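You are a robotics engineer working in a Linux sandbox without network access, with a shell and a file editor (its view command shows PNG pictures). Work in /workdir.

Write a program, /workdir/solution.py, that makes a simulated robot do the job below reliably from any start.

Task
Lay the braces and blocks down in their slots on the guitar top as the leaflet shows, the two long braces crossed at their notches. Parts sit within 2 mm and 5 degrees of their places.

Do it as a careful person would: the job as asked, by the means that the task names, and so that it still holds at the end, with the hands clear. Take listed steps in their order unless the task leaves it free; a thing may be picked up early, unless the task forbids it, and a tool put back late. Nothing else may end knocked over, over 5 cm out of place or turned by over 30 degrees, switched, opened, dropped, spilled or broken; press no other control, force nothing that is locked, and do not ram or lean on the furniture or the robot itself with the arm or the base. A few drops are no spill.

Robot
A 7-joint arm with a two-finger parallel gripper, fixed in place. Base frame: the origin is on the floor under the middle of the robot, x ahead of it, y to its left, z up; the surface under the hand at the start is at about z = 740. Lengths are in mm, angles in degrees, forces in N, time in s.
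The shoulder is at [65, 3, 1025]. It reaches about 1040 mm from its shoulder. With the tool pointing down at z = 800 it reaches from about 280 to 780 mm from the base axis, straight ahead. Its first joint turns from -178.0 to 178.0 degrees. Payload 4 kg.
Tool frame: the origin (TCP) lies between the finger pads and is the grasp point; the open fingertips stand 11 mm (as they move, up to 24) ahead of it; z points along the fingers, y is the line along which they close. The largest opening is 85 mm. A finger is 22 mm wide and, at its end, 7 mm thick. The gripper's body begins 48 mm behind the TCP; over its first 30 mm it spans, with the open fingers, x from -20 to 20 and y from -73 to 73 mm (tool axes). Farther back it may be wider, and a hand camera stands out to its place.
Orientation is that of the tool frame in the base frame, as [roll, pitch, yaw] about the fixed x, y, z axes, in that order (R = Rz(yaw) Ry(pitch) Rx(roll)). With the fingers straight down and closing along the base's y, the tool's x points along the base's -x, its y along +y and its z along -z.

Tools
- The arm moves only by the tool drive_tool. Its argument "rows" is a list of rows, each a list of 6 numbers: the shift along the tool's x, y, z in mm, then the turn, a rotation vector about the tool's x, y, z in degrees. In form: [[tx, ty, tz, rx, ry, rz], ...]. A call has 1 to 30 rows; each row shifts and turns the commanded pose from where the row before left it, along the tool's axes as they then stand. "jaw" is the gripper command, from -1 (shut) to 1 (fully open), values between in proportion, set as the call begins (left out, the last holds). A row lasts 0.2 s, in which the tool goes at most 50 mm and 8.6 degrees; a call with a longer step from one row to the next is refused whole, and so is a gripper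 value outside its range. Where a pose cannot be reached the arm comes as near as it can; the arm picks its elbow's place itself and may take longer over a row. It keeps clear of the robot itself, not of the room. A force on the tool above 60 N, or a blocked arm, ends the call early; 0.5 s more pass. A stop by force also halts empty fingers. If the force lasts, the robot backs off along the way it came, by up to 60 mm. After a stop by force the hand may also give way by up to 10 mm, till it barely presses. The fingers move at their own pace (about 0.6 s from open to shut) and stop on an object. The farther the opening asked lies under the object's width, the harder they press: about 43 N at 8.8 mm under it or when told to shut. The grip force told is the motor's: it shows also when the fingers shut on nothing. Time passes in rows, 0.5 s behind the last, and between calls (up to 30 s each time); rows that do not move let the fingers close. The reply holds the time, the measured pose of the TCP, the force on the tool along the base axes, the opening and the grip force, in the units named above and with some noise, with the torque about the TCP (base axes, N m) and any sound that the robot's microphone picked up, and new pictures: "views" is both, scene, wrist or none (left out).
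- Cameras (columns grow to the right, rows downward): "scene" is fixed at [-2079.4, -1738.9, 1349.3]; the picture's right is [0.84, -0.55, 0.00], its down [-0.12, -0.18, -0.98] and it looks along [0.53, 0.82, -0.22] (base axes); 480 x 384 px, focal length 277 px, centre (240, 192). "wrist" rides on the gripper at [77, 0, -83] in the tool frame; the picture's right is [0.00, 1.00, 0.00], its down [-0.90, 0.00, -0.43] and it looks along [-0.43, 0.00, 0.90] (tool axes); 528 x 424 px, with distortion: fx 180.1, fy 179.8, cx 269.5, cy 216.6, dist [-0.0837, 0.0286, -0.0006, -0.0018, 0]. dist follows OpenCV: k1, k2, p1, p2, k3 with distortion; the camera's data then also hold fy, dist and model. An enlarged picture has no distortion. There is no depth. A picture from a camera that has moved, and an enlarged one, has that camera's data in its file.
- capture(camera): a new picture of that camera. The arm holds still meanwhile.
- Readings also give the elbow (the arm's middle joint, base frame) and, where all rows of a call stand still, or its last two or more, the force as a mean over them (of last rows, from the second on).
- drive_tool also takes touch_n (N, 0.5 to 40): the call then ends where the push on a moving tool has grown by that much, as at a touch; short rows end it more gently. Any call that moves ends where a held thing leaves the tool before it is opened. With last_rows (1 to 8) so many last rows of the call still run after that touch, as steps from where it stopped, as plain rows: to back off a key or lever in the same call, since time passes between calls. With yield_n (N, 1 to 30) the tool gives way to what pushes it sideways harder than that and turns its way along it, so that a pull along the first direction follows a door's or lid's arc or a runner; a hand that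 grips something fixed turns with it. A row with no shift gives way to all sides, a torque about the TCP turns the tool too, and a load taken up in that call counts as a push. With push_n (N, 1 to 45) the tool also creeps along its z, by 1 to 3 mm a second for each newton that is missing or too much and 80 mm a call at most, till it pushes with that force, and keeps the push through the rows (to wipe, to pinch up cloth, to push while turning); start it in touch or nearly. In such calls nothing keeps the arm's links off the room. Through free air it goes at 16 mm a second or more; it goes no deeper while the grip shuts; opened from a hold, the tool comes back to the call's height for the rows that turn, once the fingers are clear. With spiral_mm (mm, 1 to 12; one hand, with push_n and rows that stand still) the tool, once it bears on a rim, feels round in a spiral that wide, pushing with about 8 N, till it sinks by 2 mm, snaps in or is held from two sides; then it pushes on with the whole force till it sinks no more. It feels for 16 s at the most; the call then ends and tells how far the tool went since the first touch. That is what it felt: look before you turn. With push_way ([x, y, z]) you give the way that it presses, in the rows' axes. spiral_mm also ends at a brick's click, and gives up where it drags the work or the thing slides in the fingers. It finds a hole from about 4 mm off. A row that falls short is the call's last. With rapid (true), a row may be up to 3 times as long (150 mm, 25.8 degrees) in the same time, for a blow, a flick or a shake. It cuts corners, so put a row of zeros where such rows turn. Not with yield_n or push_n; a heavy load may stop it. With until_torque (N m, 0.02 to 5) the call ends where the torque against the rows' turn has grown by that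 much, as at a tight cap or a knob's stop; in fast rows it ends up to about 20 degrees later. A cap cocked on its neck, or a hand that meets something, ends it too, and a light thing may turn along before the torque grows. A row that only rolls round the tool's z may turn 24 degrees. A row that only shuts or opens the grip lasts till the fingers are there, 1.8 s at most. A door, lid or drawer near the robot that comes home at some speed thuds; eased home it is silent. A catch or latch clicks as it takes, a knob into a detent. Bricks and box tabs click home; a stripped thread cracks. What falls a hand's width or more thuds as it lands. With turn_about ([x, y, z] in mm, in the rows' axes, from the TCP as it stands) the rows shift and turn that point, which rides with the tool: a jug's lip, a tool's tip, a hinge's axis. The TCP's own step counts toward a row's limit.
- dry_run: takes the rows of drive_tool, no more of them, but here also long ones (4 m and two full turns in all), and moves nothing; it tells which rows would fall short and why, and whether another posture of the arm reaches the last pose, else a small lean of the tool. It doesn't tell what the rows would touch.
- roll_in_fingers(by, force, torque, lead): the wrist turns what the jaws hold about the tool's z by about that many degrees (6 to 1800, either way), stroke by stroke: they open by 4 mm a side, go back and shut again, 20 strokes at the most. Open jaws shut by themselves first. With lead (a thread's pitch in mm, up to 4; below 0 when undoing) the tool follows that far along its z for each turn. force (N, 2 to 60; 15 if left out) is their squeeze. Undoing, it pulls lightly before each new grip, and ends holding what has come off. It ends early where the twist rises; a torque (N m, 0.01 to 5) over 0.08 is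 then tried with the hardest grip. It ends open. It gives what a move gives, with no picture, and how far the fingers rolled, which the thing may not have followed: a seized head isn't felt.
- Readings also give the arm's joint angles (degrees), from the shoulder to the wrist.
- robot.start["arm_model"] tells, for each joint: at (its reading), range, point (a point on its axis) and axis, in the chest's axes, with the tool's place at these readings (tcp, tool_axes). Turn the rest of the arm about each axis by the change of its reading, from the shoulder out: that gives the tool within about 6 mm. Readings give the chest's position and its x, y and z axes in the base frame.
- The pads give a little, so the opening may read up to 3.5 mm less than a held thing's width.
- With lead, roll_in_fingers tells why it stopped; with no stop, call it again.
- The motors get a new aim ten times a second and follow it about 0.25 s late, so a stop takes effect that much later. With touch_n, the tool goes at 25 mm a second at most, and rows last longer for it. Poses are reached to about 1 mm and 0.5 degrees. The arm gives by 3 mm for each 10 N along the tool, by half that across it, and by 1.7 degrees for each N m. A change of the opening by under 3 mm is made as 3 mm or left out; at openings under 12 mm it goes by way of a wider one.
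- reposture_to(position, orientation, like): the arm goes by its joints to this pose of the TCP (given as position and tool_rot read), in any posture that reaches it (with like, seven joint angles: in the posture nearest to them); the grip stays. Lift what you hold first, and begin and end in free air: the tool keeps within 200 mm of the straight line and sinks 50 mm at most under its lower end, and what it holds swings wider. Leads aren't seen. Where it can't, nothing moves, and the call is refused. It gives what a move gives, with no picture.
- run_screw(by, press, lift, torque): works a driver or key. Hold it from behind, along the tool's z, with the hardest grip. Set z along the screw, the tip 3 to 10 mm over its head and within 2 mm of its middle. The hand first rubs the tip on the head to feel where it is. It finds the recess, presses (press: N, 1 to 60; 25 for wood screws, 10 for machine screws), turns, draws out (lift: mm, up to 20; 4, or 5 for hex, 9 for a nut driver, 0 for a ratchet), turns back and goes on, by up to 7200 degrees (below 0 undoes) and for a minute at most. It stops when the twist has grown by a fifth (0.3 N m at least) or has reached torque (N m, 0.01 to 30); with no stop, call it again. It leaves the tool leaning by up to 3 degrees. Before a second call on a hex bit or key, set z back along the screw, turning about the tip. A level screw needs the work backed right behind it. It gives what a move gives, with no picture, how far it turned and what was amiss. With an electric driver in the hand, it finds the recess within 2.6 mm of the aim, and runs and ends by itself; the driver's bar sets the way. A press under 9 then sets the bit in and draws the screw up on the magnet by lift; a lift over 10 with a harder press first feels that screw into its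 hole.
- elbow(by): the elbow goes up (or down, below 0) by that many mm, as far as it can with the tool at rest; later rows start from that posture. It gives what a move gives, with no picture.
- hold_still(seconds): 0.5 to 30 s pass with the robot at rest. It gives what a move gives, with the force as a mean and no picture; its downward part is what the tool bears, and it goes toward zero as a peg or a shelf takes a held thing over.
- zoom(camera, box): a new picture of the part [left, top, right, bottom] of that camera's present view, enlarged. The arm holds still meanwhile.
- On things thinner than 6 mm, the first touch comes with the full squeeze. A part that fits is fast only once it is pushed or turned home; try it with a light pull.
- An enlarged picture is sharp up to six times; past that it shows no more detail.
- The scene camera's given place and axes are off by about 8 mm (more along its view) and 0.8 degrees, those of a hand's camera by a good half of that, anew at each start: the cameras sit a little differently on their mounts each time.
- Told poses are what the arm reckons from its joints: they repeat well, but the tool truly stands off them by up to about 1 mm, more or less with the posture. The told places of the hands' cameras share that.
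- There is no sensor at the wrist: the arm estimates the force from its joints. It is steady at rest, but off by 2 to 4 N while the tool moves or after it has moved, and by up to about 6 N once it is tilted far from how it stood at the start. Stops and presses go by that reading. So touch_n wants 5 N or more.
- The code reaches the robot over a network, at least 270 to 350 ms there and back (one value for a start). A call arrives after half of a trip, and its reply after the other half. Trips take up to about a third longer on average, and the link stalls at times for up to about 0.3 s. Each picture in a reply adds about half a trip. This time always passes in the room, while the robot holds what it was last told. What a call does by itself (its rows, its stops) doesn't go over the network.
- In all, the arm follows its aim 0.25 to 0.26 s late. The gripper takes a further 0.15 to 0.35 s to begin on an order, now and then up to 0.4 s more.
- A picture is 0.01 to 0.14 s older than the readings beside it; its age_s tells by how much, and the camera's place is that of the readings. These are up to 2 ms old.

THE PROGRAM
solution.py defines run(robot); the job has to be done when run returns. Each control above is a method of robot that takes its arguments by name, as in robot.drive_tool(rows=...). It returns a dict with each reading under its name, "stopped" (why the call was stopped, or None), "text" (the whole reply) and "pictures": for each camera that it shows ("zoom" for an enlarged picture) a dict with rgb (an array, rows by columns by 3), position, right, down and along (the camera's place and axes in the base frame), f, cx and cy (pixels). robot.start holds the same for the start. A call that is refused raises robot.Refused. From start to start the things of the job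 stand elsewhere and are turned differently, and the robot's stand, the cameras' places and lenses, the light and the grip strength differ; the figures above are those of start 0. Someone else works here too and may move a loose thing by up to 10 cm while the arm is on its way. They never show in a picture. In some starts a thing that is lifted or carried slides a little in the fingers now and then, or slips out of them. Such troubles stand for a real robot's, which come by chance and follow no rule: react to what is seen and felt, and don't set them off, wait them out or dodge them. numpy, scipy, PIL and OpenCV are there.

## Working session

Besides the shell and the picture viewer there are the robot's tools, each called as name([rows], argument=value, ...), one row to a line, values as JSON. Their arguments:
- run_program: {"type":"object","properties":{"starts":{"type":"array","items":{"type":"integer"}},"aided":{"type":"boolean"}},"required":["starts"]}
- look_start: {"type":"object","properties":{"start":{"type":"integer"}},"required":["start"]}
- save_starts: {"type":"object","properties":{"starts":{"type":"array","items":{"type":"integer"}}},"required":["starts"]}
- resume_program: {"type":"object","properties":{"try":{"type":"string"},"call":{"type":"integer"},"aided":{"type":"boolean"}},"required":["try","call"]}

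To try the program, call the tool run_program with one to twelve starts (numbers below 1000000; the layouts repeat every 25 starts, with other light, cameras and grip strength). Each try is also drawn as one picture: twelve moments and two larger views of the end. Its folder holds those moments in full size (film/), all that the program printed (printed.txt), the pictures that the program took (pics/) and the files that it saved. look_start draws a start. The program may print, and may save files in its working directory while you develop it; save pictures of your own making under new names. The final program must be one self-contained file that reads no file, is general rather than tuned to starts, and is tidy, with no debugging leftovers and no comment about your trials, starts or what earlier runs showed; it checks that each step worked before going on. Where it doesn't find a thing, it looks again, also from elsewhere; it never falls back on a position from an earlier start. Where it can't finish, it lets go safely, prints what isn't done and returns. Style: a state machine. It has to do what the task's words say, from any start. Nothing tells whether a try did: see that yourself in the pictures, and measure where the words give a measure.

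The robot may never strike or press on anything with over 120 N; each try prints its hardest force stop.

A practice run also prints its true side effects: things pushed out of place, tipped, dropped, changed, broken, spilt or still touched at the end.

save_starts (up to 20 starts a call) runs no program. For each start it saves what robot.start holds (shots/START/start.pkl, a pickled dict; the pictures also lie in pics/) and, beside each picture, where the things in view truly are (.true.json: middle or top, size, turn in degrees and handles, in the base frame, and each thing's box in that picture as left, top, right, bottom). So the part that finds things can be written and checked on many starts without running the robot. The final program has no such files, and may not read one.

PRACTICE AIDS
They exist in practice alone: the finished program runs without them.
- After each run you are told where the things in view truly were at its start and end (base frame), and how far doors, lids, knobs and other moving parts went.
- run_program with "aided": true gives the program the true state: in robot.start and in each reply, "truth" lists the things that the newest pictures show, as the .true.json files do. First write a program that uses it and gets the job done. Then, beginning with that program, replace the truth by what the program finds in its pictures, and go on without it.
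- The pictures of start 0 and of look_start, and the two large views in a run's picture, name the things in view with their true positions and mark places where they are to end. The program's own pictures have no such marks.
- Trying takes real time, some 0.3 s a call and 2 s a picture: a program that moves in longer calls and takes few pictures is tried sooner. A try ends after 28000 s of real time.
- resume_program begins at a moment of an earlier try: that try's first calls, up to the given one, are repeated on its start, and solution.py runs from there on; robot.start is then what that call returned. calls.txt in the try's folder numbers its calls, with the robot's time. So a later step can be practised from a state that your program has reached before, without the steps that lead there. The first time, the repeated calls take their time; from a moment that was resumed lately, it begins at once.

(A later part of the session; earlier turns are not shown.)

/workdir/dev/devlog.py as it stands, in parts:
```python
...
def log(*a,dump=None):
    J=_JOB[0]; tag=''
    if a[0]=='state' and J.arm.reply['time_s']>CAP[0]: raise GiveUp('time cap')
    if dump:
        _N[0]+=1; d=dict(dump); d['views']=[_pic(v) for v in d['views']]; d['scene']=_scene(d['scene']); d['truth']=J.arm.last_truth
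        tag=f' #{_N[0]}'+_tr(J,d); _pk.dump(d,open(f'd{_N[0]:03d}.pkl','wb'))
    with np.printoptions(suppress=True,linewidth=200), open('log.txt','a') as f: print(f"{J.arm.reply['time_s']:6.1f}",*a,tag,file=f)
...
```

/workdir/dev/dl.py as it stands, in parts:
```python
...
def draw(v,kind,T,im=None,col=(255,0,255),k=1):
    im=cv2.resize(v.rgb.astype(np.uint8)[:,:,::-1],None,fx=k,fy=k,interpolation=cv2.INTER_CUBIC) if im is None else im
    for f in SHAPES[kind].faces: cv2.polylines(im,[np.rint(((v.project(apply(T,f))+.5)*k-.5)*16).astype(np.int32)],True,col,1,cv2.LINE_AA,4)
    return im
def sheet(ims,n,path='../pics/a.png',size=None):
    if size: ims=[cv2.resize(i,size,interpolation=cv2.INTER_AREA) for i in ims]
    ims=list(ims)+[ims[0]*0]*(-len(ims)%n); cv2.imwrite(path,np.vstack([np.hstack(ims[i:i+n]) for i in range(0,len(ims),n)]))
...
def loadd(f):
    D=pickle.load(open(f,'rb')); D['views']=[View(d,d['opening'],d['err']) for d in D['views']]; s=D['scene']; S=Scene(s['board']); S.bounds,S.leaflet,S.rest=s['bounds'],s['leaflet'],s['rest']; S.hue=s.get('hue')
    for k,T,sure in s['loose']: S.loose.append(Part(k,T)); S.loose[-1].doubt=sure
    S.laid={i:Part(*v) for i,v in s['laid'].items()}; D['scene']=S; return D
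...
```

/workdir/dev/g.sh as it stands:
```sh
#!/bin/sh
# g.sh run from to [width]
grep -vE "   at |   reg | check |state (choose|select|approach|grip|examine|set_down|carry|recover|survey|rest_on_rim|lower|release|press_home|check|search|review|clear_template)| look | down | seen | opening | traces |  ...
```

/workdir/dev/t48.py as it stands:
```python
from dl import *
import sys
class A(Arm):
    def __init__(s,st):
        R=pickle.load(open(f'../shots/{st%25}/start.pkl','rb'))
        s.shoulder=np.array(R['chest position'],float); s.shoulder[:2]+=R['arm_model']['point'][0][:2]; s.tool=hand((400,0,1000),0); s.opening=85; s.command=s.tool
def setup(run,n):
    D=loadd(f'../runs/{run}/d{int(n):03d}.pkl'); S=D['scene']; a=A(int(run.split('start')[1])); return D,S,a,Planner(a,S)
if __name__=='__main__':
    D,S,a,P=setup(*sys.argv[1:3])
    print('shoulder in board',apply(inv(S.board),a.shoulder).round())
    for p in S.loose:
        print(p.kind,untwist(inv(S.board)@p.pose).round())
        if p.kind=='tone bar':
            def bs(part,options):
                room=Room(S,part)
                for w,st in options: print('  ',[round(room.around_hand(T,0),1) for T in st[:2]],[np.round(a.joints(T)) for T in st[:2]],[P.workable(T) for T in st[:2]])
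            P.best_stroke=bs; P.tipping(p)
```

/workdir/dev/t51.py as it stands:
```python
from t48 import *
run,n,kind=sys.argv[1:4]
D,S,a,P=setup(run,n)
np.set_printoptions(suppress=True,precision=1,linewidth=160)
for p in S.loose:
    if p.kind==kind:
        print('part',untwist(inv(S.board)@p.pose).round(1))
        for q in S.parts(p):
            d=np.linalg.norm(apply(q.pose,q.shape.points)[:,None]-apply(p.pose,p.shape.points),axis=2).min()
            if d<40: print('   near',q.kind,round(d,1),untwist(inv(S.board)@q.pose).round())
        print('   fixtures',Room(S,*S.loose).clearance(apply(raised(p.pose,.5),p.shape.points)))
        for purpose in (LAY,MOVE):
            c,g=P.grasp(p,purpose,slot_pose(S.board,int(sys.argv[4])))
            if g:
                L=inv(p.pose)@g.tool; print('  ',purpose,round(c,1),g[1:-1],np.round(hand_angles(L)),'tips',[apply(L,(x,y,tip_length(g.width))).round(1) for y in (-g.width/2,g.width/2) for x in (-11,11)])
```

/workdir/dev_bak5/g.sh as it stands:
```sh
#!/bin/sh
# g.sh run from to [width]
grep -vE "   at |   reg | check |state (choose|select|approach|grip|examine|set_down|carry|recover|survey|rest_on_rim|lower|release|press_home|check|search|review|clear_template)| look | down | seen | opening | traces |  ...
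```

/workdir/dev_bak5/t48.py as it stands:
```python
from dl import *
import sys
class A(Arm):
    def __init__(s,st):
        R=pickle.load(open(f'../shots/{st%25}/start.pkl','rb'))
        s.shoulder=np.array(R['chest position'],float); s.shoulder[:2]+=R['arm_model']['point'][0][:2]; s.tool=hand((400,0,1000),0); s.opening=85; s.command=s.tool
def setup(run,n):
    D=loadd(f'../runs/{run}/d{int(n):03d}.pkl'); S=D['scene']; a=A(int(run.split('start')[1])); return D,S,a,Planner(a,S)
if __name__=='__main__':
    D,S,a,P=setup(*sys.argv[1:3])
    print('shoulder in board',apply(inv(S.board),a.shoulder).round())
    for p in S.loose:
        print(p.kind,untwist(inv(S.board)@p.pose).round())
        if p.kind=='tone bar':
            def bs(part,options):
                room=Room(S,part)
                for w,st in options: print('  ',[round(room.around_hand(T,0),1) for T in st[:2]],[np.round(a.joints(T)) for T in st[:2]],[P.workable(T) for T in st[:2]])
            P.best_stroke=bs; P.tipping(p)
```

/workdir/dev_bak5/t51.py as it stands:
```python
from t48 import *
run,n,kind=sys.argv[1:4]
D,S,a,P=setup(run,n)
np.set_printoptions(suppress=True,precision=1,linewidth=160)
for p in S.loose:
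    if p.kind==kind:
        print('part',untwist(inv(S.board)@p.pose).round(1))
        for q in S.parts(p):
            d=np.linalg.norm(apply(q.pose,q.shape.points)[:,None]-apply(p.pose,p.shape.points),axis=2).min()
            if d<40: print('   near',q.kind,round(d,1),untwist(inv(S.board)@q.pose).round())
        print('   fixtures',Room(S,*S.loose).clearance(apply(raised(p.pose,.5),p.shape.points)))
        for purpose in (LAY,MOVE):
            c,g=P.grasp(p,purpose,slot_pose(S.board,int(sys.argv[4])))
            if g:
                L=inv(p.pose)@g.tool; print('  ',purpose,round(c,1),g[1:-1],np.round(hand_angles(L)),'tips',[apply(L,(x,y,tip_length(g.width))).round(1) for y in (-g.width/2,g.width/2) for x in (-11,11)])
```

run_program(starts=[0,1,2,4,11,12,13,15,16,17,19,20], aided=true)

```text
start 0: the program ran to its end; ended at 856 s after 475 calls; force stops 0; side effects: none; picture: runs/049_start0/film.png
truly, at the start (base frame, mm): long lower brace middle [588.0, -111.0, 748.0], turned -47.0 degrees; long upper brace middle [209.0, -448.0, 748.0], turned -47.0 degrees; thick brace middle [651.0, -109.0, 749.0], turned -36.0 degrees; tone bar middle [347.0, -633.0, 747.0], turned -59.0 degrees; short brace middle [679.0, -3.0, 745.0], turned -22.0 degrees; short brace middle [684.0, -62.0, 745.0], turned -41.0 degrees; short brace middle [731.0, -114.0, 745.0], turned -30.0 degrees; flat strip middle [799.0, -31.0, 744.0], turned -34.0 degrees; neck block middle [375.0, -753.0, 760.0], turned 104.0 degrees; bridge plate middle [566.0, 33.0, 752.0], turned -46.0 degrees; plate rest middle [566.0, 33.0, 745.0], turned -46.0 degrees
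truly, at the end (base frame, mm): long lower brace middle [415.0, -311.0, 763.0], turned -93.0 degrees; long upper brace middle [400.0, -296.0, 763.0], turned -177.0 degrees; thick brace middle [511.0, -200.0, 764.0], turned -45.0 degrees; tone bar middle [309.0, -395.0, 762.0], turned -69.0 degrees; tone bar middle [349.0, -387.0, 762.0], turned -69.0 degrees; short brace middle [449.0, -363.0, 760.0], turned -3.0 degrees; short brace middle [348.0, -262.0, 760.0], turned -87.0 degrees; short brace middle [450.0, -188.0, 760.0], turned 45.0 degrees; short brace middle [299.0, -266.0, 760.0], turned -87.0 degrees; short brace middle [444.0, -412.0, 760.0], turned -3.0 degrees; short brace middle [523.0, -262.0, 760.0], turned 45.0 degrees; flat strip middle [529.0, -183.0, 759.0], turned -45.0 degrees; neck block middle [548.0, -163.0, 775.0], turned 135.0 degrees; tail block middle [280.0, -431.0, 775.0], turned -45.0 degrees; bridge plate middle [371.0, -341.0, 757.0], turned -45.0 degrees; square cleat middle [254.0, -370.0, 758.0], turned -90.0 degrees
All braces and blocks lie in their slots.

start 1: the program ran to its end; ended at 1442 s after 756 calls; force stops 0; side effects: none; picture: runs/049_start1/film.png
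truly, at the start (base frame, mm): long lower brace middle [417.0, 249.0, 748.0], turned 5.0 degrees; long upper brace middle [426.0, -274.0, 748.0], turned 2.0 degrees; tone bar middle [471.0, -330.0, 747.0], turned -174.0 degrees; tone bar middle [400.0, -245.0, 747.0], turned -1.0 degrees; short brace middle [305.0, -361.0, 745.0], turned -22.0 degrees; short brace middle [581.0, -335.0, 745.0], turned 7.0 degrees; short brace middle [576.0, 297.0, 745.0], turned -17.0 degrees; short brace middle [652.0, -298.0, 745.0], turned 26.0 degrees; neck block middle [719.0, -399.0, 760.0], turned 155.0 degrees; tail block middle [393.0, -523.0, 760.0], turned -79.0 degrees; square cleat middle [521.0, -432.0, 743.0], turned 43.0 degrees; bracing leaflet middle [762.0, -45.0, 873.0], turned -84.0 degrees
truly, at the end (base frame, mm): long lower brace middle [417.0, 249.0, 748.0], turned 5.0 degrees; long upper brace middle [434.0, -288.0, 748.0], turned 0.0 degrees; thick brace middle [453.0, 120.0, 764.0], turned -180.0 degrees; tone bar middle [471.0, -127.0, 762.0], turned 156.0 degrees; tone bar middle [400.0, -245.0, 747.0], turned -1.0 degrees; short brace middle [524.0, -39.0, 760.0], turned 42.0 degrees; short brace middle [350.0, -77.0, 760.0], turned -42.0 degrees; short brace middle [401.0, 85.0, 760.0], turned 90.0 degrees; short brace middle [382.0, -38.0, 760.0], turned -42.0 degrees; short brace middle [556.0, -77.0, 760.0], turned 42.0 degrees; short brace middle [505.0, 84.0, 760.0], turned 90.0 degrees; flat strip middle [453.0, 144.0, 759.0], turned 0.0 degrees; neck block middle [719.0, -399.0, 760.0], turned 155.0 degrees; tail block middle [393.0, -523.0, 760.0], turned -79.0 degrees; bridge plate middle [453.0, -80.0, 757.0], turned 1.0 degrees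; square cleat middle [392.0, -181.0, 758.0], turned 44.0 degrees
Not finished: the tone bar would not go into slot 12. Not laid: tone bar, long lower brace, long upper brace, tail block, neck block

start 2: the program ran to its end; ended at 760 s after 424 calls; force stops 0; side effects: none; picture: runs/049_start2/film.png
truly, at the start (base frame, mm): long lower brace middle [446.0, 199.0, 748.0], turned 3.0 degrees; long upper brace middle [461.0, -326.0, 748.0], turned -2.0 degrees; thick brace middle [514.0, 239.0, 749.0], turned -1.0 degrees; tone bar middle [358.0, -372.0, 747.0], turned -11.0 degrees; tone bar middle [569.0, -372.0, 747.0], turned 5.0 degrees; short brace middle [428.0, -434.0, 745.0], turned 10.0 degrees; short brace middle [481.0, 325.0, 745.0], turned 30.0 degrees; short brace middle [468.0, -374.0, 745.0], turned 37.0 degrees; short brace middle [391.0, 273.0, 745.0], turned -2.0 degrees; short brace middle [643.0, -409.0, 745.0], turned -22.0 degrees; short brace middle [655.0, 270.0, 745.0], turned -8.0 degrees; flat strip middle [773.0, 156.0, 744.0], turned 58.0 degrees; neck block middle [713.0, -503.0, 760.0], turned 72.0 degrees; tail block middle [480.0, -541.0, 760.0], turned -69.0 degrees; bridge plate middle [303.0, 282.0, 752.0], turned -5.0 degrees; square cleat middle [325.0, -438.0, 743.0], turned 131.0 degrees
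truly, at the end (base frame, mm): long lower brace middle [464.0, -76.0, 763.0], turned -48.0 degrees; long upper brace middle [444.0, -76.0, 763.0], turned -132.0 degrees; thick brace middle [453.0, 70.0, 764.0], turned 0.0 degrees; tone bar middle [470.0, -177.0, 762.0], turned -24.0 degrees; tone bar middle [449.0, -211.0, 762.0], turned -24.0 degrees; short brace middle [349.0, -127.0, 760.0], turned -42.0 degrees; short brace middle [401.0, 36.0, 760.0], turned 90.0 degrees; short brace middle [556.0, -127.0, 760.0], turned 42.0 degrees; short brace middle [524.0, -89.0, 760.0], turned 42.0 degrees; short brace middle [505.0, 34.0, 760.0], turned 90.0 degrees; short brace middle [381.0, -89.0, 760.0], turned -42.0 degrees; flat strip middle [453.0, 94.0, 759.0], turned 0.0 degrees; neck block middle [453.0, 122.0, 775.0], turned -180.0 degrees; tail block middle [453.0, -257.0, 775.0], turned 0.0 degrees; bridge plate middle [453.0, -130.0, 757.0], turned 0.0 degrees; square cleat middle [391.0, -230.0, 758.0], turned 135.0 degrees
All braces and blocks lie in their slots.

start 4: the program ran to its end; ended at 1004 s after 524 calls; force stops 0; side effects: none; picture: runs/049_start4/film.png
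truly, at the start (base frame, mm): long lower brace middle [531.0, 380.0, 748.0], turned 177.0 degrees; long upper brace middle [525.0, -133.0, 748.0], turned -9.0 degrees; thick brace middle [637.0, 434.0, 749.0], turned -1.0 degrees; tone bar middle [515.0, -346.0, 747.0], turned -118.0 degrees; tone bar middle [810.0, -102.0, 747.0], turned 91.0 degrees; short brace middle [534.0, -248.0, 745.0], turned 7.0 degrees; short brace middle [555.0, -187.0, 745.0], turned -4.0 degrees; short brace middle [666.0, -204.0, 745.0], turned -12.0 degrees; neck block middle [710.0, -362.0, 760.0], turned -75.0 degrees; tail block middle [696.0, -245.0, 760.0], turned 166.0 degrees; square cleat middle [420.0, -217.0, 743.0], turned -51.0 degrees
truly, at the end (base frame, mm): long lower brace middle [563.0, 123.0, 763.0], turned -48.0 degrees; long upper brace middle [543.0, 123.0, 763.0], turned -132.0 degrees; thick brace middle [554.0, 270.0, 764.0], turned 0.0 degrees; tone bar middle [571.0, 24.0, 762.0], turned -24.0 degrees; tone bar middle [549.0, -11.0, 762.0], turned 156.0 degrees; short brace middle [482.0, 111.0, 760.0], turned -42.0 degrees; short brace middle [624.0, 111.0, 760.0], turned 42.0 degrees; short brace middle [501.0, 234.0, 760.0], turned 90.0 degrees; short brace middle [605.0, 234.0, 760.0], turned 90.0 degrees; short brace middle [656.0, 72.0, 760.0], turned 42.0 degrees; short brace middle [450.0, 73.0, 760.0], turned -42.0 degrees; flat strip middle [552.0, 294.0, 759.0], turned 180.0 degrees; neck block middle [553.0, 322.0, 775.0], turned 0.0 degrees; tail block middle [553.0, -57.0, 775.0], turned -180.0 degrees; bridge plate middle [553.0, 70.0, 757.0], turned 0.0 degrees; square cleat middle [491.0, -32.0, 758.0], turned -45.0 degrees
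All braces and blocks lie in their slots.

start 11: the program ran to its end; ended at 1712 s after 910 calls; force stops 0; side effects: none; picture: runs/049_start11/film.png
truly, at the start (base frame, mm): long lower brace middle [120.0, 618.0, 748.0], turned 43.0 degrees; long upper brace middle [509.0, 230.0, 748.0], turned 47.0 degrees; tone bar middle [291.0, 151.0, 747.0], turned -42.0 degrees; tone bar middle [494.0, 16.0, 747.0], turned -160.0 degrees; short brace middle [501.0, 161.0, 745.0], turned 19.0 degrees; short brace middle [625.0, 205.0, 745.0], turned 54.0 degrees; short brace middle [549.0, 199.0, 745.0], turned 80.0 degrees; neck block middle [762.0, 236.0, 760.0], turned -43.0 degrees; tail block middle [558.0, 107.0, 760.0], turned 35.0 degrees; square cleat middle [451.0, 104.0, 743.0], turned -165.0 degrees
truly, at the end (base frame, mm): long lower brace middle [120.0, 618.0, 748.0], turned 43.0 degrees; long upper brace middle [537.0, 251.0, 744.0], turned 45.0 degrees; thick brace middle [160.0, 724.0, 749.0], turned 50.0 degrees; tone bar middle [291.0, 151.0, 747.0], turned -42.0 degrees; tone bar middle [494.0, 16.0, 747.0], turned -160.0 degrees; short brace middle [461.0, 194.0, 745.0], turned 44.0 degrees; short brace middle [188.0, 450.0, 760.0], turned 135.0 degrees; short brace middle [262.0, 522.0, 760.0], turned 135.0 degrees; short brace middle [262.0, 348.0, 760.0], turned 3.0 degrees; short brace middle [363.0, 450.0, 760.0], turned 87.0 degrees; short brace middle [266.0, 299.0, 760.0], turned 3.0 degrees; flat strip middle [183.0, 528.0, 759.0], turned -135.0 degrees; neck block middle [762.0, 236.0, 760.0], turned -43.0 degrees; tail block middle [558.0, 107.0, 760.0], turned 35.0 degrees; bridge plate middle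 [342.0, 370.0, 757.0], turned 45.0 degrees; square cleat middle [369.0, 255.0, 758.0], turned 180.0 degrees
Not finished: time cap. Not laid: short brace, thick brace, tone bar, tone bar, long lower brace, long upper brace, tail block, neck block

start 12: the program ran to its end; ended at 1741 s after 893 calls; force stops 0; side effects: none; picture: runs/049_start12/film.png
truly, at the start (base frame, mm): long lower brace middle [140.0, 636.0, 748.0], turned 47.0 degrees; long upper brace middle [512.0, 195.0, 748.0], turned 48.0 degrees; thick brace middle [107.0, 672.0, 749.0], turned 47.0 degrees; tone bar middle [744.0, 210.0, 747.0], turned 172.0 degrees; tone bar middle [652.0, 384.0, 747.0], turned 111.0 degrees; short brace middle [444.0, 51.0, 745.0], turned 43.0 degrees; short brace middle [22.0, 675.0, 745.0], turned 63.0 degrees; short brace middle [76.0, 710.0, 745.0], turned 41.0 degrees; short brace middle [591.0, 213.0, 745.0], turned 62.0 degrees; short brace middle [152.0, 798.0, 745.0], turned 53.0 degrees; flat strip middle [60.0, 804.0, 744.0], turned -171.0 degrees; neck block middle [621.0, 100.0, 760.0], turned -119.0 degrees; tail block middle [626.0, 188.0, 760.0], turned -123.0 degrees; bridge plate middle [-51.0, 551.0, 752.0], turned 52.0 degrees; square cleat middle [487.0, -8.0, 743.0], turned -89.0 degrees; plate rest middle [-51.0, 551.0, 745.0], turned 52.0 degrees
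truly, at the end (base frame, mm): long lower brace middle [140.0, 636.0, 748.0], turned 47.0 degrees; long upper brace middle [512.0, 195.0, 748.0], turned 48.0 degrees; thick brace middle [107.0, 672.0, 749.0], turned 47.0 degrees; tone bar middle [744.0, 210.0, 747.0], turned 172.0 degrees; tone bar middle [652.0, 384.0, 747.0], turned 111.0 degrees; short brace middle [266.0, 544.0, 762.0], turned 155.0 degrees; short brace middle [188.0, 449.0, 760.0], turned 135.0 degrees; short brace middle [261.0, 349.0, 760.0], turned 3.0 degrees; short brace middle [264.0, 529.0, 762.0], turned 134.0 degrees; short brace middle [266.0, 299.0, 760.0], turned -177.0 degrees; short brace middle [363.0, 450.0, 760.0], turned 87.0 degrees; flat strip middle [183.0, 528.0, 759.0], turned -135.0 degrees; neck block middle [621.0, 100.0, 760.0], turned -119.0 degrees; tail block middle [626.0, 188.0, 760.0], turned -123.0 degrees; bridge plate middle [341.0, 370.0, 757.0], turned 45.0 degrees; square cleat middle [369.0, 255.0, 758.0], turned -90.0 degrees
Not finished: time cap. Not laid: short brace, thick brace, tone bar, tone bar, long lower brace, long upper brace, tail block, neck block

start 13: the program ran to its end; ended at 1256 s after 636 calls; force stops 0; side effects: none; picture: runs/049_start13/film.png
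truly, at the start (base frame, mm): long lower brace middle [203.0, 544.0, 748.0], turned 44.0 degrees; long upper brace middle [625.0, 236.0, 748.0], turned 49.0 degrees; thick brace middle [239.0, 653.0, 749.0], turned 37.0 degrees; tone bar middle [538.0, 66.0, 747.0], turned 49.0 degrees; tone bar middle [816.0, 353.0, 747.0], turned -93.0 degrees; short brace middle [654.0, 89.0, 745.0], turned 55.0 degrees; short brace middle [607.0, 149.0, 745.0], turned 49.0 degrees; short brace middle [174.0, 657.0, 745.0], turned 47.0 degrees; short brace middle [708.0, 249.0, 745.0], turned 15.0 degrees; short brace middle [356.0, 754.0, 745.0], turned 66.0 degrees; neck block middle [735.0, 14.0, 760.0], turned 36.0 degrees; tail block middle [762.0, 104.0, 760.0], turned 88.0 degrees; square cleat middle [490.0, 105.0, 743.0], turned -139.0 degrees; bracing leaflet middle [640.0, 628.0, 873.0], turned -53.0 degrees
truly, at the end (base frame, mm): long lower brace middle [416.0, 380.0, 763.0], turned -3.0 degrees; long upper brace middle [402.0, 366.0, 763.0], turned -87.0 degrees; thick brace middle [306.0, 476.0, 764.0], turned 45.0 degrees; tone bar middle [493.0, 314.0, 762.0], turned 21.0 degrees; tone bar middle [501.0, 274.0, 762.0], turned -159.0 degrees; short brace middle [469.0, 414.0, 760.0], turned 88.0 degrees; short brace middle [372.0, 264.0, 760.0], turned 3.0 degrees; short brace middle [368.0, 313.0, 760.0], turned 3.0 degrees; short brace middle [368.0, 488.0, 760.0], turned 135.0 degrees; short brace middle [295.0, 414.0, 760.0], turned 135.0 degrees; short brace middle [518.0, 409.0, 760.0], turned 87.0 degrees; flat strip middle [289.0, 493.0, 759.0], turned 45.0 degrees; neck block middle [269.0, 512.0, 775.0], turned 45.0 degrees; tail block middle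 [538.0, 245.0, 775.0], turned 45.0 degrees; bridge plate middle [447.0, 335.0, 757.0], turned 46.0 degrees; square cleat middle [476.0, 220.0, 758.0], turned 180.0 degrees
All braces and blocks lie in their slots.

start 15: the program ran to its end; ended at 749 s after 409 calls; force stops 0; side effects: none; picture: runs/049_start15/film.png
truly, at the start (base frame, mm): long lower brace middle [171.0, 582.0, 748.0], turned 47.0 degrees; long upper brace middle [509.0, 200.0, 748.0], turned 45.0 degrees; tone bar middle [654.0, 29.0, 747.0], turned 70.0 degrees; tone bar middle [623.0, 236.0, 747.0], turned -144.0 degrees; short brace middle [532.0, 45.0, 745.0], turned 54.0 degrees; short brace middle [639.0, 146.0, 745.0], turned 73.0 degrees; short brace middle [671.0, 349.0, 745.0], turned 43.0 degrees; neck block middle [720.0, 115.0, 760.0], turned 161.0 degrees; tail block middle [525.0, 151.0, 760.0], turned 34.0 degrees; square cleat middle [707.0, 244.0, 743.0], turned -17.0 degrees
truly, at the end (base frame, mm): long lower brace middle [346.0, 380.0, 763.0], turned -3.0 degrees; long upper brace middle [332.0, 365.0, 763.0], turned -87.0 degrees; thick brace middle [236.0, 477.0, 764.0], turned 45.0 degrees; tone bar middle [431.0, 274.0, 762.0], turned 21.0 degrees; tone bar middle [422.0, 313.0, 762.0], turned -159.0 degrees; short brace middle [297.0, 313.0, 760.0], turned 3.0 degrees; short brace middle [447.0, 410.0, 760.0], turned 87.0 degrees; short brace middle [398.0, 413.0, 760.0], turned 87.0 degrees; short brace middle [302.0, 264.0, 760.0], turned 3.0 degrees; short brace middle [223.0, 414.0, 760.0], turned 135.0 degrees; short brace middle [297.0, 487.0, 760.0], turned 135.0 degrees; flat strip middle [219.0, 493.0, 759.0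], turned 45.0 degrees; neck block middle [198.0, 513.0, 775.0], turned -135.0 degrees; tail block middle [467.0, 245.0, 775.0], turned 45.0 degrees; bridge plate middle [376.0, 335.0, 757.0], turned 45.0 degrees; square cleat middle [405.0, 220.0, 758.0], turned 0.0 degrees
All braces and blocks lie in their slots.

start 16: the program ran to its end; ended at 1718 s after 830 calls; force stops 0; side effects: none; picture: runs/049_start16/film.png
truly, at the start (base frame, mm): long lower brace middle [166.0, 531.0, 748.0], turned 43.0 degrees; long upper brace middle [538.0, 121.0, 748.0], turned 45.0 degrees; thick brace middle [176.0, 601.0, 749.0], turned 42.0 degrees; tone bar middle [636.0, -32.0, 747.0], turned -140.0 degrees; short brace middle [498.0, 18.0, 745.0], turned 69.0 degrees; short brace middle [570.0, 41.0, 745.0], turned 39.0 degrees; short brace middle [151.0, 636.0, 745.0], turned 51.0 degrees; short brace middle [287.0, 723.0, 745.0], turned 19.0 degrees; flat strip middle [55.0, 672.0, 744.0], turned -71.0 degrees; neck block middle [761.0, 299.0, 760.0], turned 179.0 degrees; tail block middle [607.0, 147.0, 760.0], turned 40.0 degrees; bridge plate middle [51.0, 488.0, 752.0], turned 38.0 degrees; square cleat middle [618.0, 262.0, 743.0], turned -56.0 degrees; plate rest middle [51.0, 488.0, 745.0], turned 38.0 degrees; bracing leaflet middle [551.0, 614.0, 873.0], turned -44.0 degrees
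truly, at the end (base frame, mm): long lower brace middle [166.0, 531.0, 748.0], turned 43.0 degrees; long upper brace middle [538.0, 121.0, 748.0], turned 45.0 degrees; thick brace middle [176.0, 601.0, 749.0], turned 42.0 degrees; tone bar middle [636.0, -32.0, 747.0], turned -140.0 degrees; tone bar middle [732.0, 78.0, 747.0], turned -162.0 degrees; short brace middle [498.0, 18.0, 745.0], turned 69.0 degrees; short brace middle [567.0, 74.0, 745.0], turned 15.0 degrees; short brace middle [259.0, 379.0, 760.0], turned 135.0 degrees; short brace middle [333.0, 452.0, 760.0], turned 135.0 degrees; short brace middle [638.0, 76.0, 745.0], turned 73.0 degrees; short brace middle [287.0, 723.0, 745.0], turned 19.0 degrees; flat strip middle [253.0, 457.0, 759.0], turned -135.0 degrees; neck block middle [761.0, 299.0, 760.0], turned 179.0 degrees; tail block middle [607.0, 147.0, 760.0], turned 40.0 degrees; bridge plate middle [412.0, 299.0, 757.0], turned 45.0 degrees; square cleat middle [439.0, 183.0, 758.0], turned 0.0 degrees
Not finished: time cap. Not laid: short brace, short brace, short brace, short brace, thick brace, tone bar, tone bar, long lower brace, long upper brace, tail block, neck block

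start 17: the program ran to its end; ended at 839 s after 460 calls; force stops 0; side effects: none; picture: runs/049_start17/film.png
truly, at the start (base frame, mm): long lower brace middle [435.0, 311.0, 748.0], turned 1.0 degrees; long upper brace middle [434.0, -237.0, 748.0], turned 0.0 degrees; thick brace middle [496.0, 355.0, 749.0], turned 0.0 degrees; tone bar middle [465.0, -285.0, 747.0], turned 178.0 degrees; tone bar middle [748.0, -314.0, 747.0], turned 32.0 degrees; short brace middle [383.0, -332.0, 745.0], turned -10.0 degrees; short brace middle [427.0, 412.0, 745.0], turned -15.0 degrees; short brace middle [594.0, -281.0, 745.0], turned -22.0 degrees; short brace middle [509.0, 398.0, 745.0], turned 25.0 degrees; short brace middle [677.0, -216.0, 745.0], turned -6.0 degrees; short brace middle [605.0, 402.0, 745.0], turned 35.0 degrees; flat strip middle [528.0, 489.0, 744.0], turned 148.0 degrees; neck block middle [550.0, -380.0, 760.0], turned -164.0 degrees; tail block middle [458.0, -388.0, 760.0], turned -103.0 degrees; bridge plate middle [325.0, 385.0, 752.0], turned -11.0 degrees; square cleat middle [332.0, -312.0, 743.0], turned -68.0 degrees
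truly, at the end (base frame, mm): long lower brace middle [463.0, 23.0, 763.0], turned -48.0 degrees; long upper brace middle [443.0, 23.0, 763.0], turned -132.0 degrees; thick brace middle [454.0, 170.0, 764.0], turned 0.0 degrees; tone bar middle [470.0, -77.0, 762.0], turned 156.0 degrees; tone bar middle [448.0, -111.0, 762.0], turned -24.0 degrees; short brace middle [350.0, -27.0, 762.0], turned -42.0 degrees; short brace middle [556.0, -27.0, 760.0], turned 42.0 degrees; short brace middle [505.0, 135.0, 760.0], turned 90.0 degrees; short brace middle [524.0, 11.0, 760.0], turned 41.0 degrees; short brace middle [381.0, 11.0, 760.0], turned -42.0 degrees; short brace middle [401.0, 134.0, 760.0], turned 90.0 degrees; flat strip middle [453.0, 194.0, 759.0], turned -180.0 degrees; neck block middle [453.0, 222.0, 775.0], turned 180.0 degrees; tail block middle [453.0, -158.0, 775.0], turned 0.0 degrees; bridge plate middle [453.0, -30.0, 757.0], turned 0.0 degrees; square cleat middle [391.0, -132.0, 758.0], turned -45.0 degrees
All braces and blocks lie in their slots.

start 19: the program ran to its end; ended at 1707 s after 833 calls; force stops 0; side effects: none; picture: runs/049_start19/film.png
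truly, at the start (base frame, mm): long lower brace middle [202.0, 626.0, 748.0], turned 41.0 degrees; long upper brace middle [610.0, 239.0, 748.0], turned 54.0 degrees; thick brace middle [187.0, 673.0, 749.0], turned 45.0 degrees; tone bar middle [576.0, 27.0, 747.0], turned 69.0 degrees; tone bar middle [611.0, 454.0, 747.0], turned -50.0 degrees; short brace middle [557.0, 79.0, 745.0], turned 42.0 degrees; short brace middle [488.0, 187.0, 745.0], turned 40.0 degrees; short brace middle [671.0, 206.0, 745.0], turned 46.0 degrees; neck block middle [733.0, 192.0, 760.0], turned 139.0 degrees; tail block middle [644.0, 130.0, 760.0], turned 41.0 degrees; square cleat middle [714.0, 94.0, 743.0], turned 48.0 degrees
truly, at the end (base frame, mm): long lower brace middle [382.0, 415.0, 763.0], turned -3.0 degrees; long upper brace middle [367.0, 401.0, 763.0], turned -87.0 degrees; thick brace middle [271.0, 511.0, 764.0], turned 45.0 degrees; tone bar middle [458.0, 350.0, 762.0], turned 21.0 degrees; tone bar middle [467.0, 310.0, 762.0], turned 21.0 degrees; short brace middle [332.0, 523.0, 760.0], turned 135.0 degrees; short brace middle [259.0, 449.0, 760.0], turned 135.0 degrees; short brace middle [337.0, 299.0, 760.0], turned 3.0 degrees; short brace middle [483.0, 445.0, 760.0], turned -93.0 degrees; short brace middle [434.0, 449.0, 760.0], turned 87.0 degrees; short brace middle [333.0, 349.0, 760.0], turned 3.0 degrees; flat strip middle [254.0, 528.0, 759.0], turned 45.0 degrees; neck block middle [733.0, 192.0, 760.0], turned 139.0 degrees; tail block middle [630.0, 161.0, 747.0], turned 31.0 degrees; bridge plate middle [412.0, 371.0, 757.0], turned 45.0 degrees; square cleat middle [440.0, 255.0, 758.0], turned 0.0 degrees
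Not finished: time cap. Not laid: tail block, neck block

start 20: the program ran to its end; ended at 811 s after 452 calls; force stops 0; side effects: none; picture: runs/049_start20/film.png
truly, at the start (base frame, mm): long lower brace middle [580.0, 390.0, 748.0], turned -4.0 degrees; long upper brace middle [523.0, -115.0, 748.0], turned -2.0 degrees; thick brace middle [641.0, 431.0, 749.0], turned -1.0 degrees; tone bar middle [829.0, -156.0, 747.0], turned -54.0 degrees; tone bar middle [515.0, -328.0, 747.0], turned -169.0 degrees; short brace middle [443.0, -177.0, 745.0], turned 18.0 degrees; short brace middle [465.0, 520.0, 745.0], turned -32.0 degrees; short brace middle [584.0, -178.0, 745.0], turned 23.0 degrees; short brace middle [604.0, 512.0, 745.0], turned 22.0 degrees; short brace middle [657.0, -230.0, 745.0], turned 21.0 degrees; short brace middle [682.0, 475.0, 745.0], turned -26.0 degrees; flat strip middle [661.0, 577.0, 744.0], turned 22.0 degrees; neck block middle [627.0, -380.0, 760.0], turned 29.0 degrees; tail block middle [590.0, -258.0, 760.0], turned -40.0 degrees; bridge plate middle [405.0, 454.0, 752.0], turned 0.0 degrees; square cleat middle [499.0, -251.0, 743.0], turned -120.0 degrees
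truly, at the end (base frame, mm): long lower brace middle [563.0, 124.0, 763.0], turned -48.0 degrees; long upper brace middle [542.0, 124.0, 763.0], turned -132.0 degrees; thick brace middle [554.0, 270.0, 764.0], turned 0.0 degrees; tone bar middle [548.0, -11.0, 762.0], turned -24.0 degrees; tone bar middle [570.0, 23.0, 762.0], turned 156.0 degrees; short brace middle [624.0, 111.0, 760.0], turned 42.0 degrees; short brace middle [450.0, 73.0, 760.0], turned -41.0 degrees; short brace middle [482.0, 111.0, 760.0], turned -42.0 degrees; short brace middle [501.0, 235.0, 760.0], turned 90.0 degrees; short brace middle [605.0, 234.0, 760.0], turned 90.0 degrees; short brace middle [656.0, 73.0, 760.0], turned 42.0 degrees; flat strip middle [553.0, 294.0, 759.0], turned 0.0 degrees; neck block middle [553.0, 322.0, 775.0], turned 0.0 degrees; tail block middle [553.0, -58.0, 775.0], turned 0.0 degrees; bridge plate middle [553.0, 70.0, 757.0], turned 0.0 degrees; square cleat middle [492.0, -31.0, 758.0], turned -135.0 degrees
All braces and blocks lie in their slots.
```

```bash
cd /workdir/dev; cat > h.sh <<'E'
#!/bin/sh
# h.sh run from to [width]: like g.sh but with touch heights folded into one line
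python3 - "$@" <<'P'
import sys,re
run,a,b=sys.argv[1],float(sys.argv[2]),float(sys.argv[3]); w=int(sys.argv[4]) if len(sys.argv)>4 else 130
out=[]; cur=''
for l in open(f'../runs/{run}/log.txt'):
    try: t=float(l.split()[0])
    except Exception: continue
    if not a<=t<=b: continue
    s=re.sub(r'\s+',' ',re.sub(r'np.float64|array|[()\']','',l[6:])).strip().replace('-0.,','0,').replace('.,',',').replace('.]',']').replace('[ ','[')
    s=re.sub('; the commanded.*','',s); k=s.split()[0]
    if k in('at','reg','seen','opening','traces','down','arc'): continue
    if k=='touch': cur+=' %.1f'%-float(s[s.find('[')+1:].split()[2]); continue
    if k=='state':
        n=s.split()[1]
        if n in('choose','select','approach','grip','carry','release','check','examine','recover','clear_template'): continue
        cur+=' |'+{'rest_on_rim':'rim','press_home':'home'}.get(n,n); continue
    if k=='look': cur+=' look'+s[s.rfind(']')+1:]; continue
    if k=='grip': cur+=' grip '+s.split()[1]; continue
    if k=='inhand': cur+=' ih'+re.sub(r' -?0 tilt 0','',s[s.find('#')-1:]).replace('truth ',''); continue
    if k=='check':
        m=re.match(r'check \[(.*?)\] (\S+) wrong (\d+) (\d+) slot (\d+)',s); v=[abs(float(x)) for x in m[1].split()]
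        cur+=' ok' if float(m[2])>.6 and int(m[3])<=int(m[4]) and v[0]<2.5 and v[1]<1.7 else ' '+s; continue
    if k=='round': cur+=' round '+s[s.find('#'):]; continue
    if k=='strays': cur+=' '+s[:36]; continue
    if k=='pushed': continue
    if cur: out.append(cur)
    cur=f'{t:.0f} '+s[:w]
out.append(cur); print('\n'.join(out))
P
E
chmod +x h.sh; ./h.sh 049_start1 600 1100 | cut -c1-260 | head -40
```

```text
 ok
602 SLOT 4 short brace cost 0.7 [19, 7, 0, 0] lay [180. -0. 0] look 0.99 #39 grip 6.8 ih #40 [0.5 1.2 -0.7] ih #41 [-1.2 0.2 -0.3] 0 tilt 1 |rim -0.3 |lower 3.8 -0.3 |home 0.1 ok
643 SLOT 5 short brace cost 0.3 [19, 7, 0, 0] lay [180. 0. 0] look 1.0 #43 grip 6.8 ih #44 [0.2 0.6 -0.6] -0 tilt 1 ih #45 [0.7 0.7 -0.4] 1 tilt 1 |rim -0.4 |lower 0.2 |home -0.2 ok
681 SLOT 6 short brace cost 0.4 [19, 7, 0, 0] lay [0. 0. -0] look 1.0 #47 grip 6.8 ih #48 [-0.2 -0.2 -2. ] ih #49 [-0.3 0.7 -0.1] |rim -0.2 |lower 0.0 |home 0.2 ok
719 SLOT 7 short brace cost 0.4 [19, 7, 0, 0] lay [180. -0. 0] look 0.99 #51 grip 6.8 ih #52 [-0.1 0.9 -0.9] 1 tilt 1 ih #53 [-0. 0.6 -0.1] 0 tilt 1 |rim -0.3 |lower 0.1 |home -0.1 ok
756 SLOT 8 short brace cost 0.9 [19, 7, 6, 0] lay [0. 6. -0] look 0.99 #55 grip 6.8 ih #56 [-0.1 0.5 -0.7] ih #57 [-0.6 0.5 -1. ] |rim -0.2 |lower 0.1 |home 0.2 ok
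794 SLOT 9 thick brace cost 2.1 [24, 12, 0, 0] lay [180. 0. 0] look 1.0 #59 grip 12.0 ih #60 [0.8 0.5 -0.6] ih #61 [0.8 0.5 -0.7] |rim -0.3 |lower 0.1 |home 0.0 ok
831 SLOT 10 tone bar cost 0.2 [20, 8, 0, 0] lay [-0. 0. 0] look 0.99 #63 grip 8.0 ih #64 [0.4 0.6 -0.9] ih #65 [-0.1 0.8 0.2] |rim -0.3 |lower -0.1 |home -0.2 ok |make_room look 1.0 #67 grip 8.8 |set_down -0.1 |make_room look 1.0 #68 grip 8.8 |set_down -0.6 |m
```

```bash
cd /workdir/dev; ./h.sh 049_start1 0 600 | cut -c1-330 | sed 's/ ih #[0-9]* \[[^]]*\]//g; s/ cost [0-9.]*//' ; python3 t51.py 049_start1 67 'tone bar' 11
```

```text
 |find_template |calibrate
42 level 739.680179073066 [-2.95 -3.31 11.07 -0.74 0.25 0.4 ] |survey
65 found 16 [] #1
65 SLOT 0 flat strip [28, 16, 0, 0] lay [-0. 0. 0] look 1.0 #2 grip 15.9 |rim -0.4 |lower 0.3 |home -0.0 ok
115 SLOT 1 square cleat [29, 17, 0, 0] lay [180. 0. 0] look 0.98 #6 grip 16.8 90 tilt 0 -90 tilt 0 |rim -0.6 |lower -0.3 |home -0.3 ok
153 SLOT 2 bridge plate [34, 22, 0, 0] lay [180. -0. -0] look 0.88 #10 grip 22.0
170 TROUBLE stopped in row 11: the held thing left the tool |survey
200 found 13 [] #12 |search round #14 strays 6667 [bridg, 8776, 0.72, brid
241 clear bridge plate [-43. 78. 21. -2. -13. 177] [34. 22. 0. 0] look 1.0 #15 grip 0.0 round #16 strays 6793 [bridg, 8923, 0.72, brid
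269 clear bridge plate [-43. 75. 22. -4. -16. 179] [34. 22. 0. 0] look 1.0 #17 grip 0.0 round #18 strays 6839 [bridg, 10355, 0.82, bri
296 clear bridge plate [-41. 84. 20. 0. 13. 177] [34. 22. 0. 0] look 1.0 #19 grip 0.0 round #20 strays 2024 [bridg, 11121, 0.99, bri
324 clear bridge plate [-28. 2. 20. -0. 7. -163] [34. 22. 0. 0] look 1.0 #21 grip 22.0 |set_down 1.1
355 examined [bridge plate, [0, 0, 1], [0, 1, -0]] #22 |review ok ok
379 SLOT 2 bridge plate [34, 22, 0, 0] lay [180. 0. 0] look 0.98 #24 grip 22.0 |lower 2.8 |home -0.1 ok
412 SLOT 3 short brace [19, 7, 0, 0] lay [180. -0. 0] look 0.99 #28 grip 6.8 0 tilt 1 0 tilt 1 |rim 0.0 |lower 1.9 1.0 0.7 |home 2.5 2.4 2.6 2.3 2.3 round #31 strays 106 [short, 848, 0.89, short,
498 clear short brace [-52. 99. 17. -2. 4. 90] [19. 7. 0. 0] look 1.0 #32 grip 6.8 |set_down -0.9
530 examined [short brace, [0, 0, 1], [-1, 0, -1]] #33 |review ok ok ok
555 SLOT 3 short brace [19, 7, 0, 0] lay [-0. 0. 0] look 0.99 #35 grip 6.8 0 tilt 1 0 tilt 1 |rim -0.5 |lower 1.3 1.6 0.9 0.0 |home -0.3
part [ -53.2 -226.8   -0.    -0.    -0.    -0.7]
   near long lower brace 19.4 [ -27. -257.   -0.   -0.    0.    2.]
   fixtures 0.5464131406053241
```

```bash
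cd /workdir/dev; ./h.sh 049_start11 60 1000 | sed 's/ ih #[0-9]* \[[^]]*\]//g; s/ cost [0-9.]*//; s/ -*0 tilt [01]//g' | cut -c1-300
```

```text
63 found 16 [] #1
63 SLOT 0 flat strip [28, 16, 12, 0] lay [-0. 12. 0] look 1.0 #2 grip 16.1 |rim -2.4 |lift_off -0 tilt 6 |rim 0.2 |lower 1.7 |home -0.2 ok
125 SLOT 1 square cleat [29, 17, 0, 0] lay [180. -0. -0] look 1.0 #7 grip 16.9 |rim -2.0
148 TROUBLE nothing was felt |survey
179 found 14 [] #10 |search round #12 strays 1054 [squar, 2447, 0.93, squa
219 clear square cleat [-62. -164. 17. -10. 13. 43] [30. 18. 0. 0] look 1.0 #13 grip 0.0 round #14 strays 1063 [squar, 2458, 0.94, squa
250 clear square cleat [-62. -164. 17. -10. 13. 42] [30. 18. 0. 0] look 1.0 #15 grip 0.0 round #16 strays 1065 [squar, 2331, 0.93, squa
286 clear square cleat [-63. -161. 16. 18. 9. 44] [29. 17. 0. 0] |home 0.1 ok |review ok ok |make_room |push look 0.99 #19 0.2
354 examined [bridge plate, [0, 0, 1], [-5, 2, -0]] #20
354 SLOT 2 bridge plate [34, 22, 0, 0] lay [-180. -0. 0] look 0.98 #21 grip 22.1 |lower 3.0 |home 0.2 ok
386 SLOT 3 short brace [19, 7, 0, 0] lay [180. 0. 0] look 1.0 #25 grip 6.8
402 TROUBLE stopped in row 12: the held thing left the tool |survey
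434 found 13 [short -1.00] #27
444 examined [short brace, [-0.09, -0.27, 0.96], [-9, -9, 7]] #28
444 SLOT 3 short brace [19, 7, 0, 0] lay [0. -0. -0] look 1.0 #29 grip 6.8 |rim -0.2 |lower 0.1 |home 0.2 ok
482 SLOT 4 short brace [19, 7, 0, 0] lay [0. 0. 0] look 1.0 #33 grip 6.8 |rim -0.1 |lower 0.1 |home -0.1 ok
519 SLOT 5 short brace [19, 7, 0, 0] lay [-0. 0. -0] look 1.0 #37 grip 6.8 |rim -0.2 |lower 0.2 |home 0.1 ok
556 SLOT 6 short brace [19, 7, 0, 0] lay [0. -0. -0] look 1.0 #41 grip 6.8 |rim -0.1 |lower -0.1 |home 0.2 ok
593 SLOT 7 short brace [19, 7, 18, 0] lay [-180. 18. -0] look 0.99 #45 grip 7.3 -1 tilt 1 |rim 0.1 |lower 0.1 |home 0.1 ok |stand_up look 0.68 #49 grip 9.1 |set_down 4.7
659 examined [] #50 |survey
684 found 8 [tone b 1.00, short 0.00] #51
695 examined [tone bar, [-0. , 0.99, 0.17], [2, 4, 1], short brace, [0.02, 0.23, 0.97], [-39, -39, 5]] #52 |stand_up look 1.0 #53 grip 5.2 |set_down
710 TROUBLE stopped in row 4: the held thing left the tool |survey
741 found 8 [tone b 0.00, short 0.00] #54
752 examined [tone bar, [0.05, -1. , -0.01], [23, 24, 3], short brace, [0, -1, -0], [-37, -38, -1]] #55 |stand_up look 0.52 #56 |survey
782 found 8 [short 1.00] #57
792 examined [tone bar, [0, 1, 0], [-25, -32, -1]] #58 |search round #60 strays 7555 [short, 3506, 0.6, short |stand_up look 0.59 #61 |survey
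860 found 8 [short 0.00] #62
870 examined [] #63 |search round #65 strays 7547 [short, 3491, 0.6, short |stand_up look 0.59 #66 |survey
938 found 8 [short 0.00] #67
947 examined [] #68 |search round #70 strays 7795 [short, 3425, 0.6, short |stand_up look 0.59 #71 |survey
```

```bash
cd /workdir/dev; ./h.sh 049_start16 60 900 | sed 's/ cost [0-9.]*//; s/ -*0 tilt [01]//g' | cut -c1-300
```

```text
64 found 15 [] #1 |survey
106 found 16 [short -0.00] #2
117 examined [short brace, [0, 0, 1], [2, 0, 2]] #3
117 SLOT 0 flat strip [28, 16, 0, 0] lay [0. 0. 0] look 1.0 #4 grip 15.9 ih #5 [1.8 -0.3 -3.7] ih #6 [0.7 -0.4 -3.6] |rim -0.3 |lower 0.5 |home -0.0 ok
156 SLOT 1 square cleat [29, 17, 12, 0] lay [180. 12. 0] look 0.99 #8 grip 16.7 ih #9 [-0.4 0.3 -4.8] ih #10 [0.2 -0.6 -4.5] |rim -0.5 |lower 2.2 1.3 2.1 1.6 1.8 1.4 1.1 0.8 |home 4.0 3.9 0.3 ok
225 SLOT 2 bridge plate [34, 22, 0, 0] lay [180. -0. 0] look 0.97 #12 grip 21.9 ih #13 [0.4 0.5 3.2] ih #14 [0.7 0.1 -4.4] |lower 2.6 |home 0.3 ok
258 SLOT 3 short brace [19, 7, 0, 0] lay [-0. 0. -0] look 0.99 #16 grip 6.8 ih #17 [0.1 -0.7 -4.4] ih #18 [0.5 0.7 -3.9] |rim -0.5 |lower 3.7 3.3 3.0 2.8 2.9 2.8 2.4 0.7 |home 2.4 2.4 2.3 2.5 2.3 round #19 strays 271 [short, 934, 0.93, short,
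358 clear short brace [-52. 100. 17. -2. 5. 90] [19. 7. 0. 0] |home 2.4 2.4 2.5 2.5 2.7 round #20 strays 244 [short, 819, 0.88, short,
414 clear short brace [-52. 100. 16. -6. 5. 89] [19. 7. 0. 0] look 1.0 #21 grip 7.3 |set_down -4.4
447 examined [short brace, [0, 0, 1], [-1, 0, -0]] #22 |review ok ok ok
472 SLOT 3 short brace [19, 7, 0, 0] lay [180. 0. 0] look 0.99 #24 grip 6.8 ih #25 [0.1 0.1 -4.7] ih #26 [1. 0.5 -4.5] |rim -0.3 |lower 3.3 2.9 1.0 0.9 0.5 |home 2.4 2.4 2.6 0.1 ok
540 SLOT 4 short brace [19, 7, 0, 0] lay [0. 0. 0] look 0.99 #28 grip 6.8 ih #29 [0.5 -0. -4.5] ih #30 [1.2 0.3 -4.3] |rim -0.4 |lower 3.1 1.4 1.3 1.2 1.5 1.5 1.4 1.3 0.8 |home 2.7 2.7 2.7 0.3 ok
620 SLOT 5 short brace [19, 7, 0, 0] lay [180. 0. -0] look 0.99 #32 grip 6.8 ih #33 [-0.7 0. -4.3] ih #34 [0.3 0.3 -4.4] |rim -0.5 |lower 3.8 3.4 3.2 3.2 3.3 3.2 2.8 1.4 1.4 1.3 1.2 1.1 4.2 2.0 |lift_off ih #35 [0.5 0.2 -5.4] |rim -1.4 |lift_off ih #36 [-0.6 0.4 -4.3] |rim -0.2 |lower 3.4 3.0 2.9 2.
761 clear short brace [-74. -17. 17. 1. 6. -42] [19. 7. 0. 0] look 1.0 #38 grip 7.3 |set_down -1.1
792 examined [short brace, [0, 0, 1], [1, 1, -0]] #39 |review ok ok ok ok ok
814 SLOT 5 short brace [19, 7, 0, 0] lay [180. -0. -0] look 0.99 #41 grip 6.8 ih #42 [-0.3 -0.5 -4.2] ih #43 [0.1 -0.1 -3.6] |rim -0.2 |lower 3.4 1.4 1.4 1.3 1.3 1.0 1.1 1.0 1.2 1.1 1.2 1.1 0.9 0.8 |home 2.7 2.6 2.4
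```

```bash
cd /workdir/dev; grep -h " level " ../runs/049_start*/log.txt | cut -c1-90; ls -d ../runs/049_start* | tr '\n' ' '; grep -h " level " ../runs/*_start16/log.txt; python3 - <<'E'
from dl import *
np.set_printoptions(suppress=True,precision=2,linewidth=160)
ims=[]
for n in (17,18,34):
    D=loadd(f'../runs/049_start16/d{n:03d}.pkl'); S=D['scene']; v=D['views'][0]; T=v.tool@D['held']
    t=min(D['truth'],key=lambda t:np.linalg.norm(t['centre']-T[:3,3])); print(t, T[:3,3], v.tool[:3,3])
    ims.append(draw(v,D['kind'],T))
sheet(ims,3)
E
```

```text
  40.6 level 740.0462145879807 [ 0.55 -6.86 -0.61 -0.79 -0.18 -0.51] 
  41.8 level 739.680179073066 [-2.95 -3.31 11.07 -0.74  0.25  0.4 ] 
  40.6 level 739.0794765448932 [ 1.91 -1.45 -7.78  0.08  0.57 -0.2 ] 
  39.8 level 738.9945256259005 [-1.84 -2.89 -4.78  0.14  0.07  0.1 ] 
  43.3 level 739.2604498569817 [-0.85 -1.25  3.36 -0.19 -0.04 -0.27] 
  40.8 level 739.9927767538029 [ 0.48 -4.78 -3.58 -0.64  0.45  0.23] 
  41.2 level 735.9780759473721 [-1.49 -0.16 -9.67 -0.34 -0.18  0.17] 
  40.5 level 739.3832678906299 [ 0.77 -3.04 -6.37 -0.17  0.06 -0.03] 
  42.3 level 739.3244384082562 [ 3.21  2.95  1.71 -0.24  0.07 -0.08] 
  40.5 level 739.2976434997576 [-1.08 -0.88 -0.01 -0.06 -0.26  0.31] 
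  40.2 level 739.3399755320838 [-1.98  3.95  3.01  0.23  0.48  0.34] 
  43.0 level 737.6480162834308 [-3.4  -2.96 -9.28 -0.35 -0.15 -0.16] 
../runs/049_start0 ../runs/049_start1 ../runs/049_start11 ../runs/049_start12 ../runs/049_start13 ../runs/049_start15 ../runs/049_start16 ../runs/049_start17 ../runs/049_start19 ../runs/049_start2 ../runs/049_start20 ../runs/049_start4   41.6 level 736.0999893772857 [-1.43 -0.26 -9.78 -0.37 -0.18  0.12] 
  41.2 level 735.9780759473721 [-1.49 -0.16 -9.67 -0.34 -0.18  0.17] 
{'name': 'short brace', 'centre': [150.0, 636.0, 746.0], 'size': [46.0, 7.0, 11.0], 'yaw': 51.0, 'tilt': 1, 'foot_top_z': [740.0, 751.0]} [150.1  634.71 736.06] [150.74 635.06 765.28]
{'name': 'short brace', 'centre': [236.0, 354.0, 791.0], 'size': [46.0, 7.0, 11.0], 'yaw': 135.0, 'tilt': 1, 'foot_top_z': [786.0, 797.0]} [235.9 353.3 781.6] [236.17 353.27 810.82]
{'name': 'short brace', 'centre': [332.0, 296.0, 792.0], 'size': [46.0, 7.0, 11.0], 'yaw': 3.0, 'tilt': 0, 'foot_top_z': [786.0, 797.0]} [331.71 296.3  782.13] [330.33 295.87 810.82]
```

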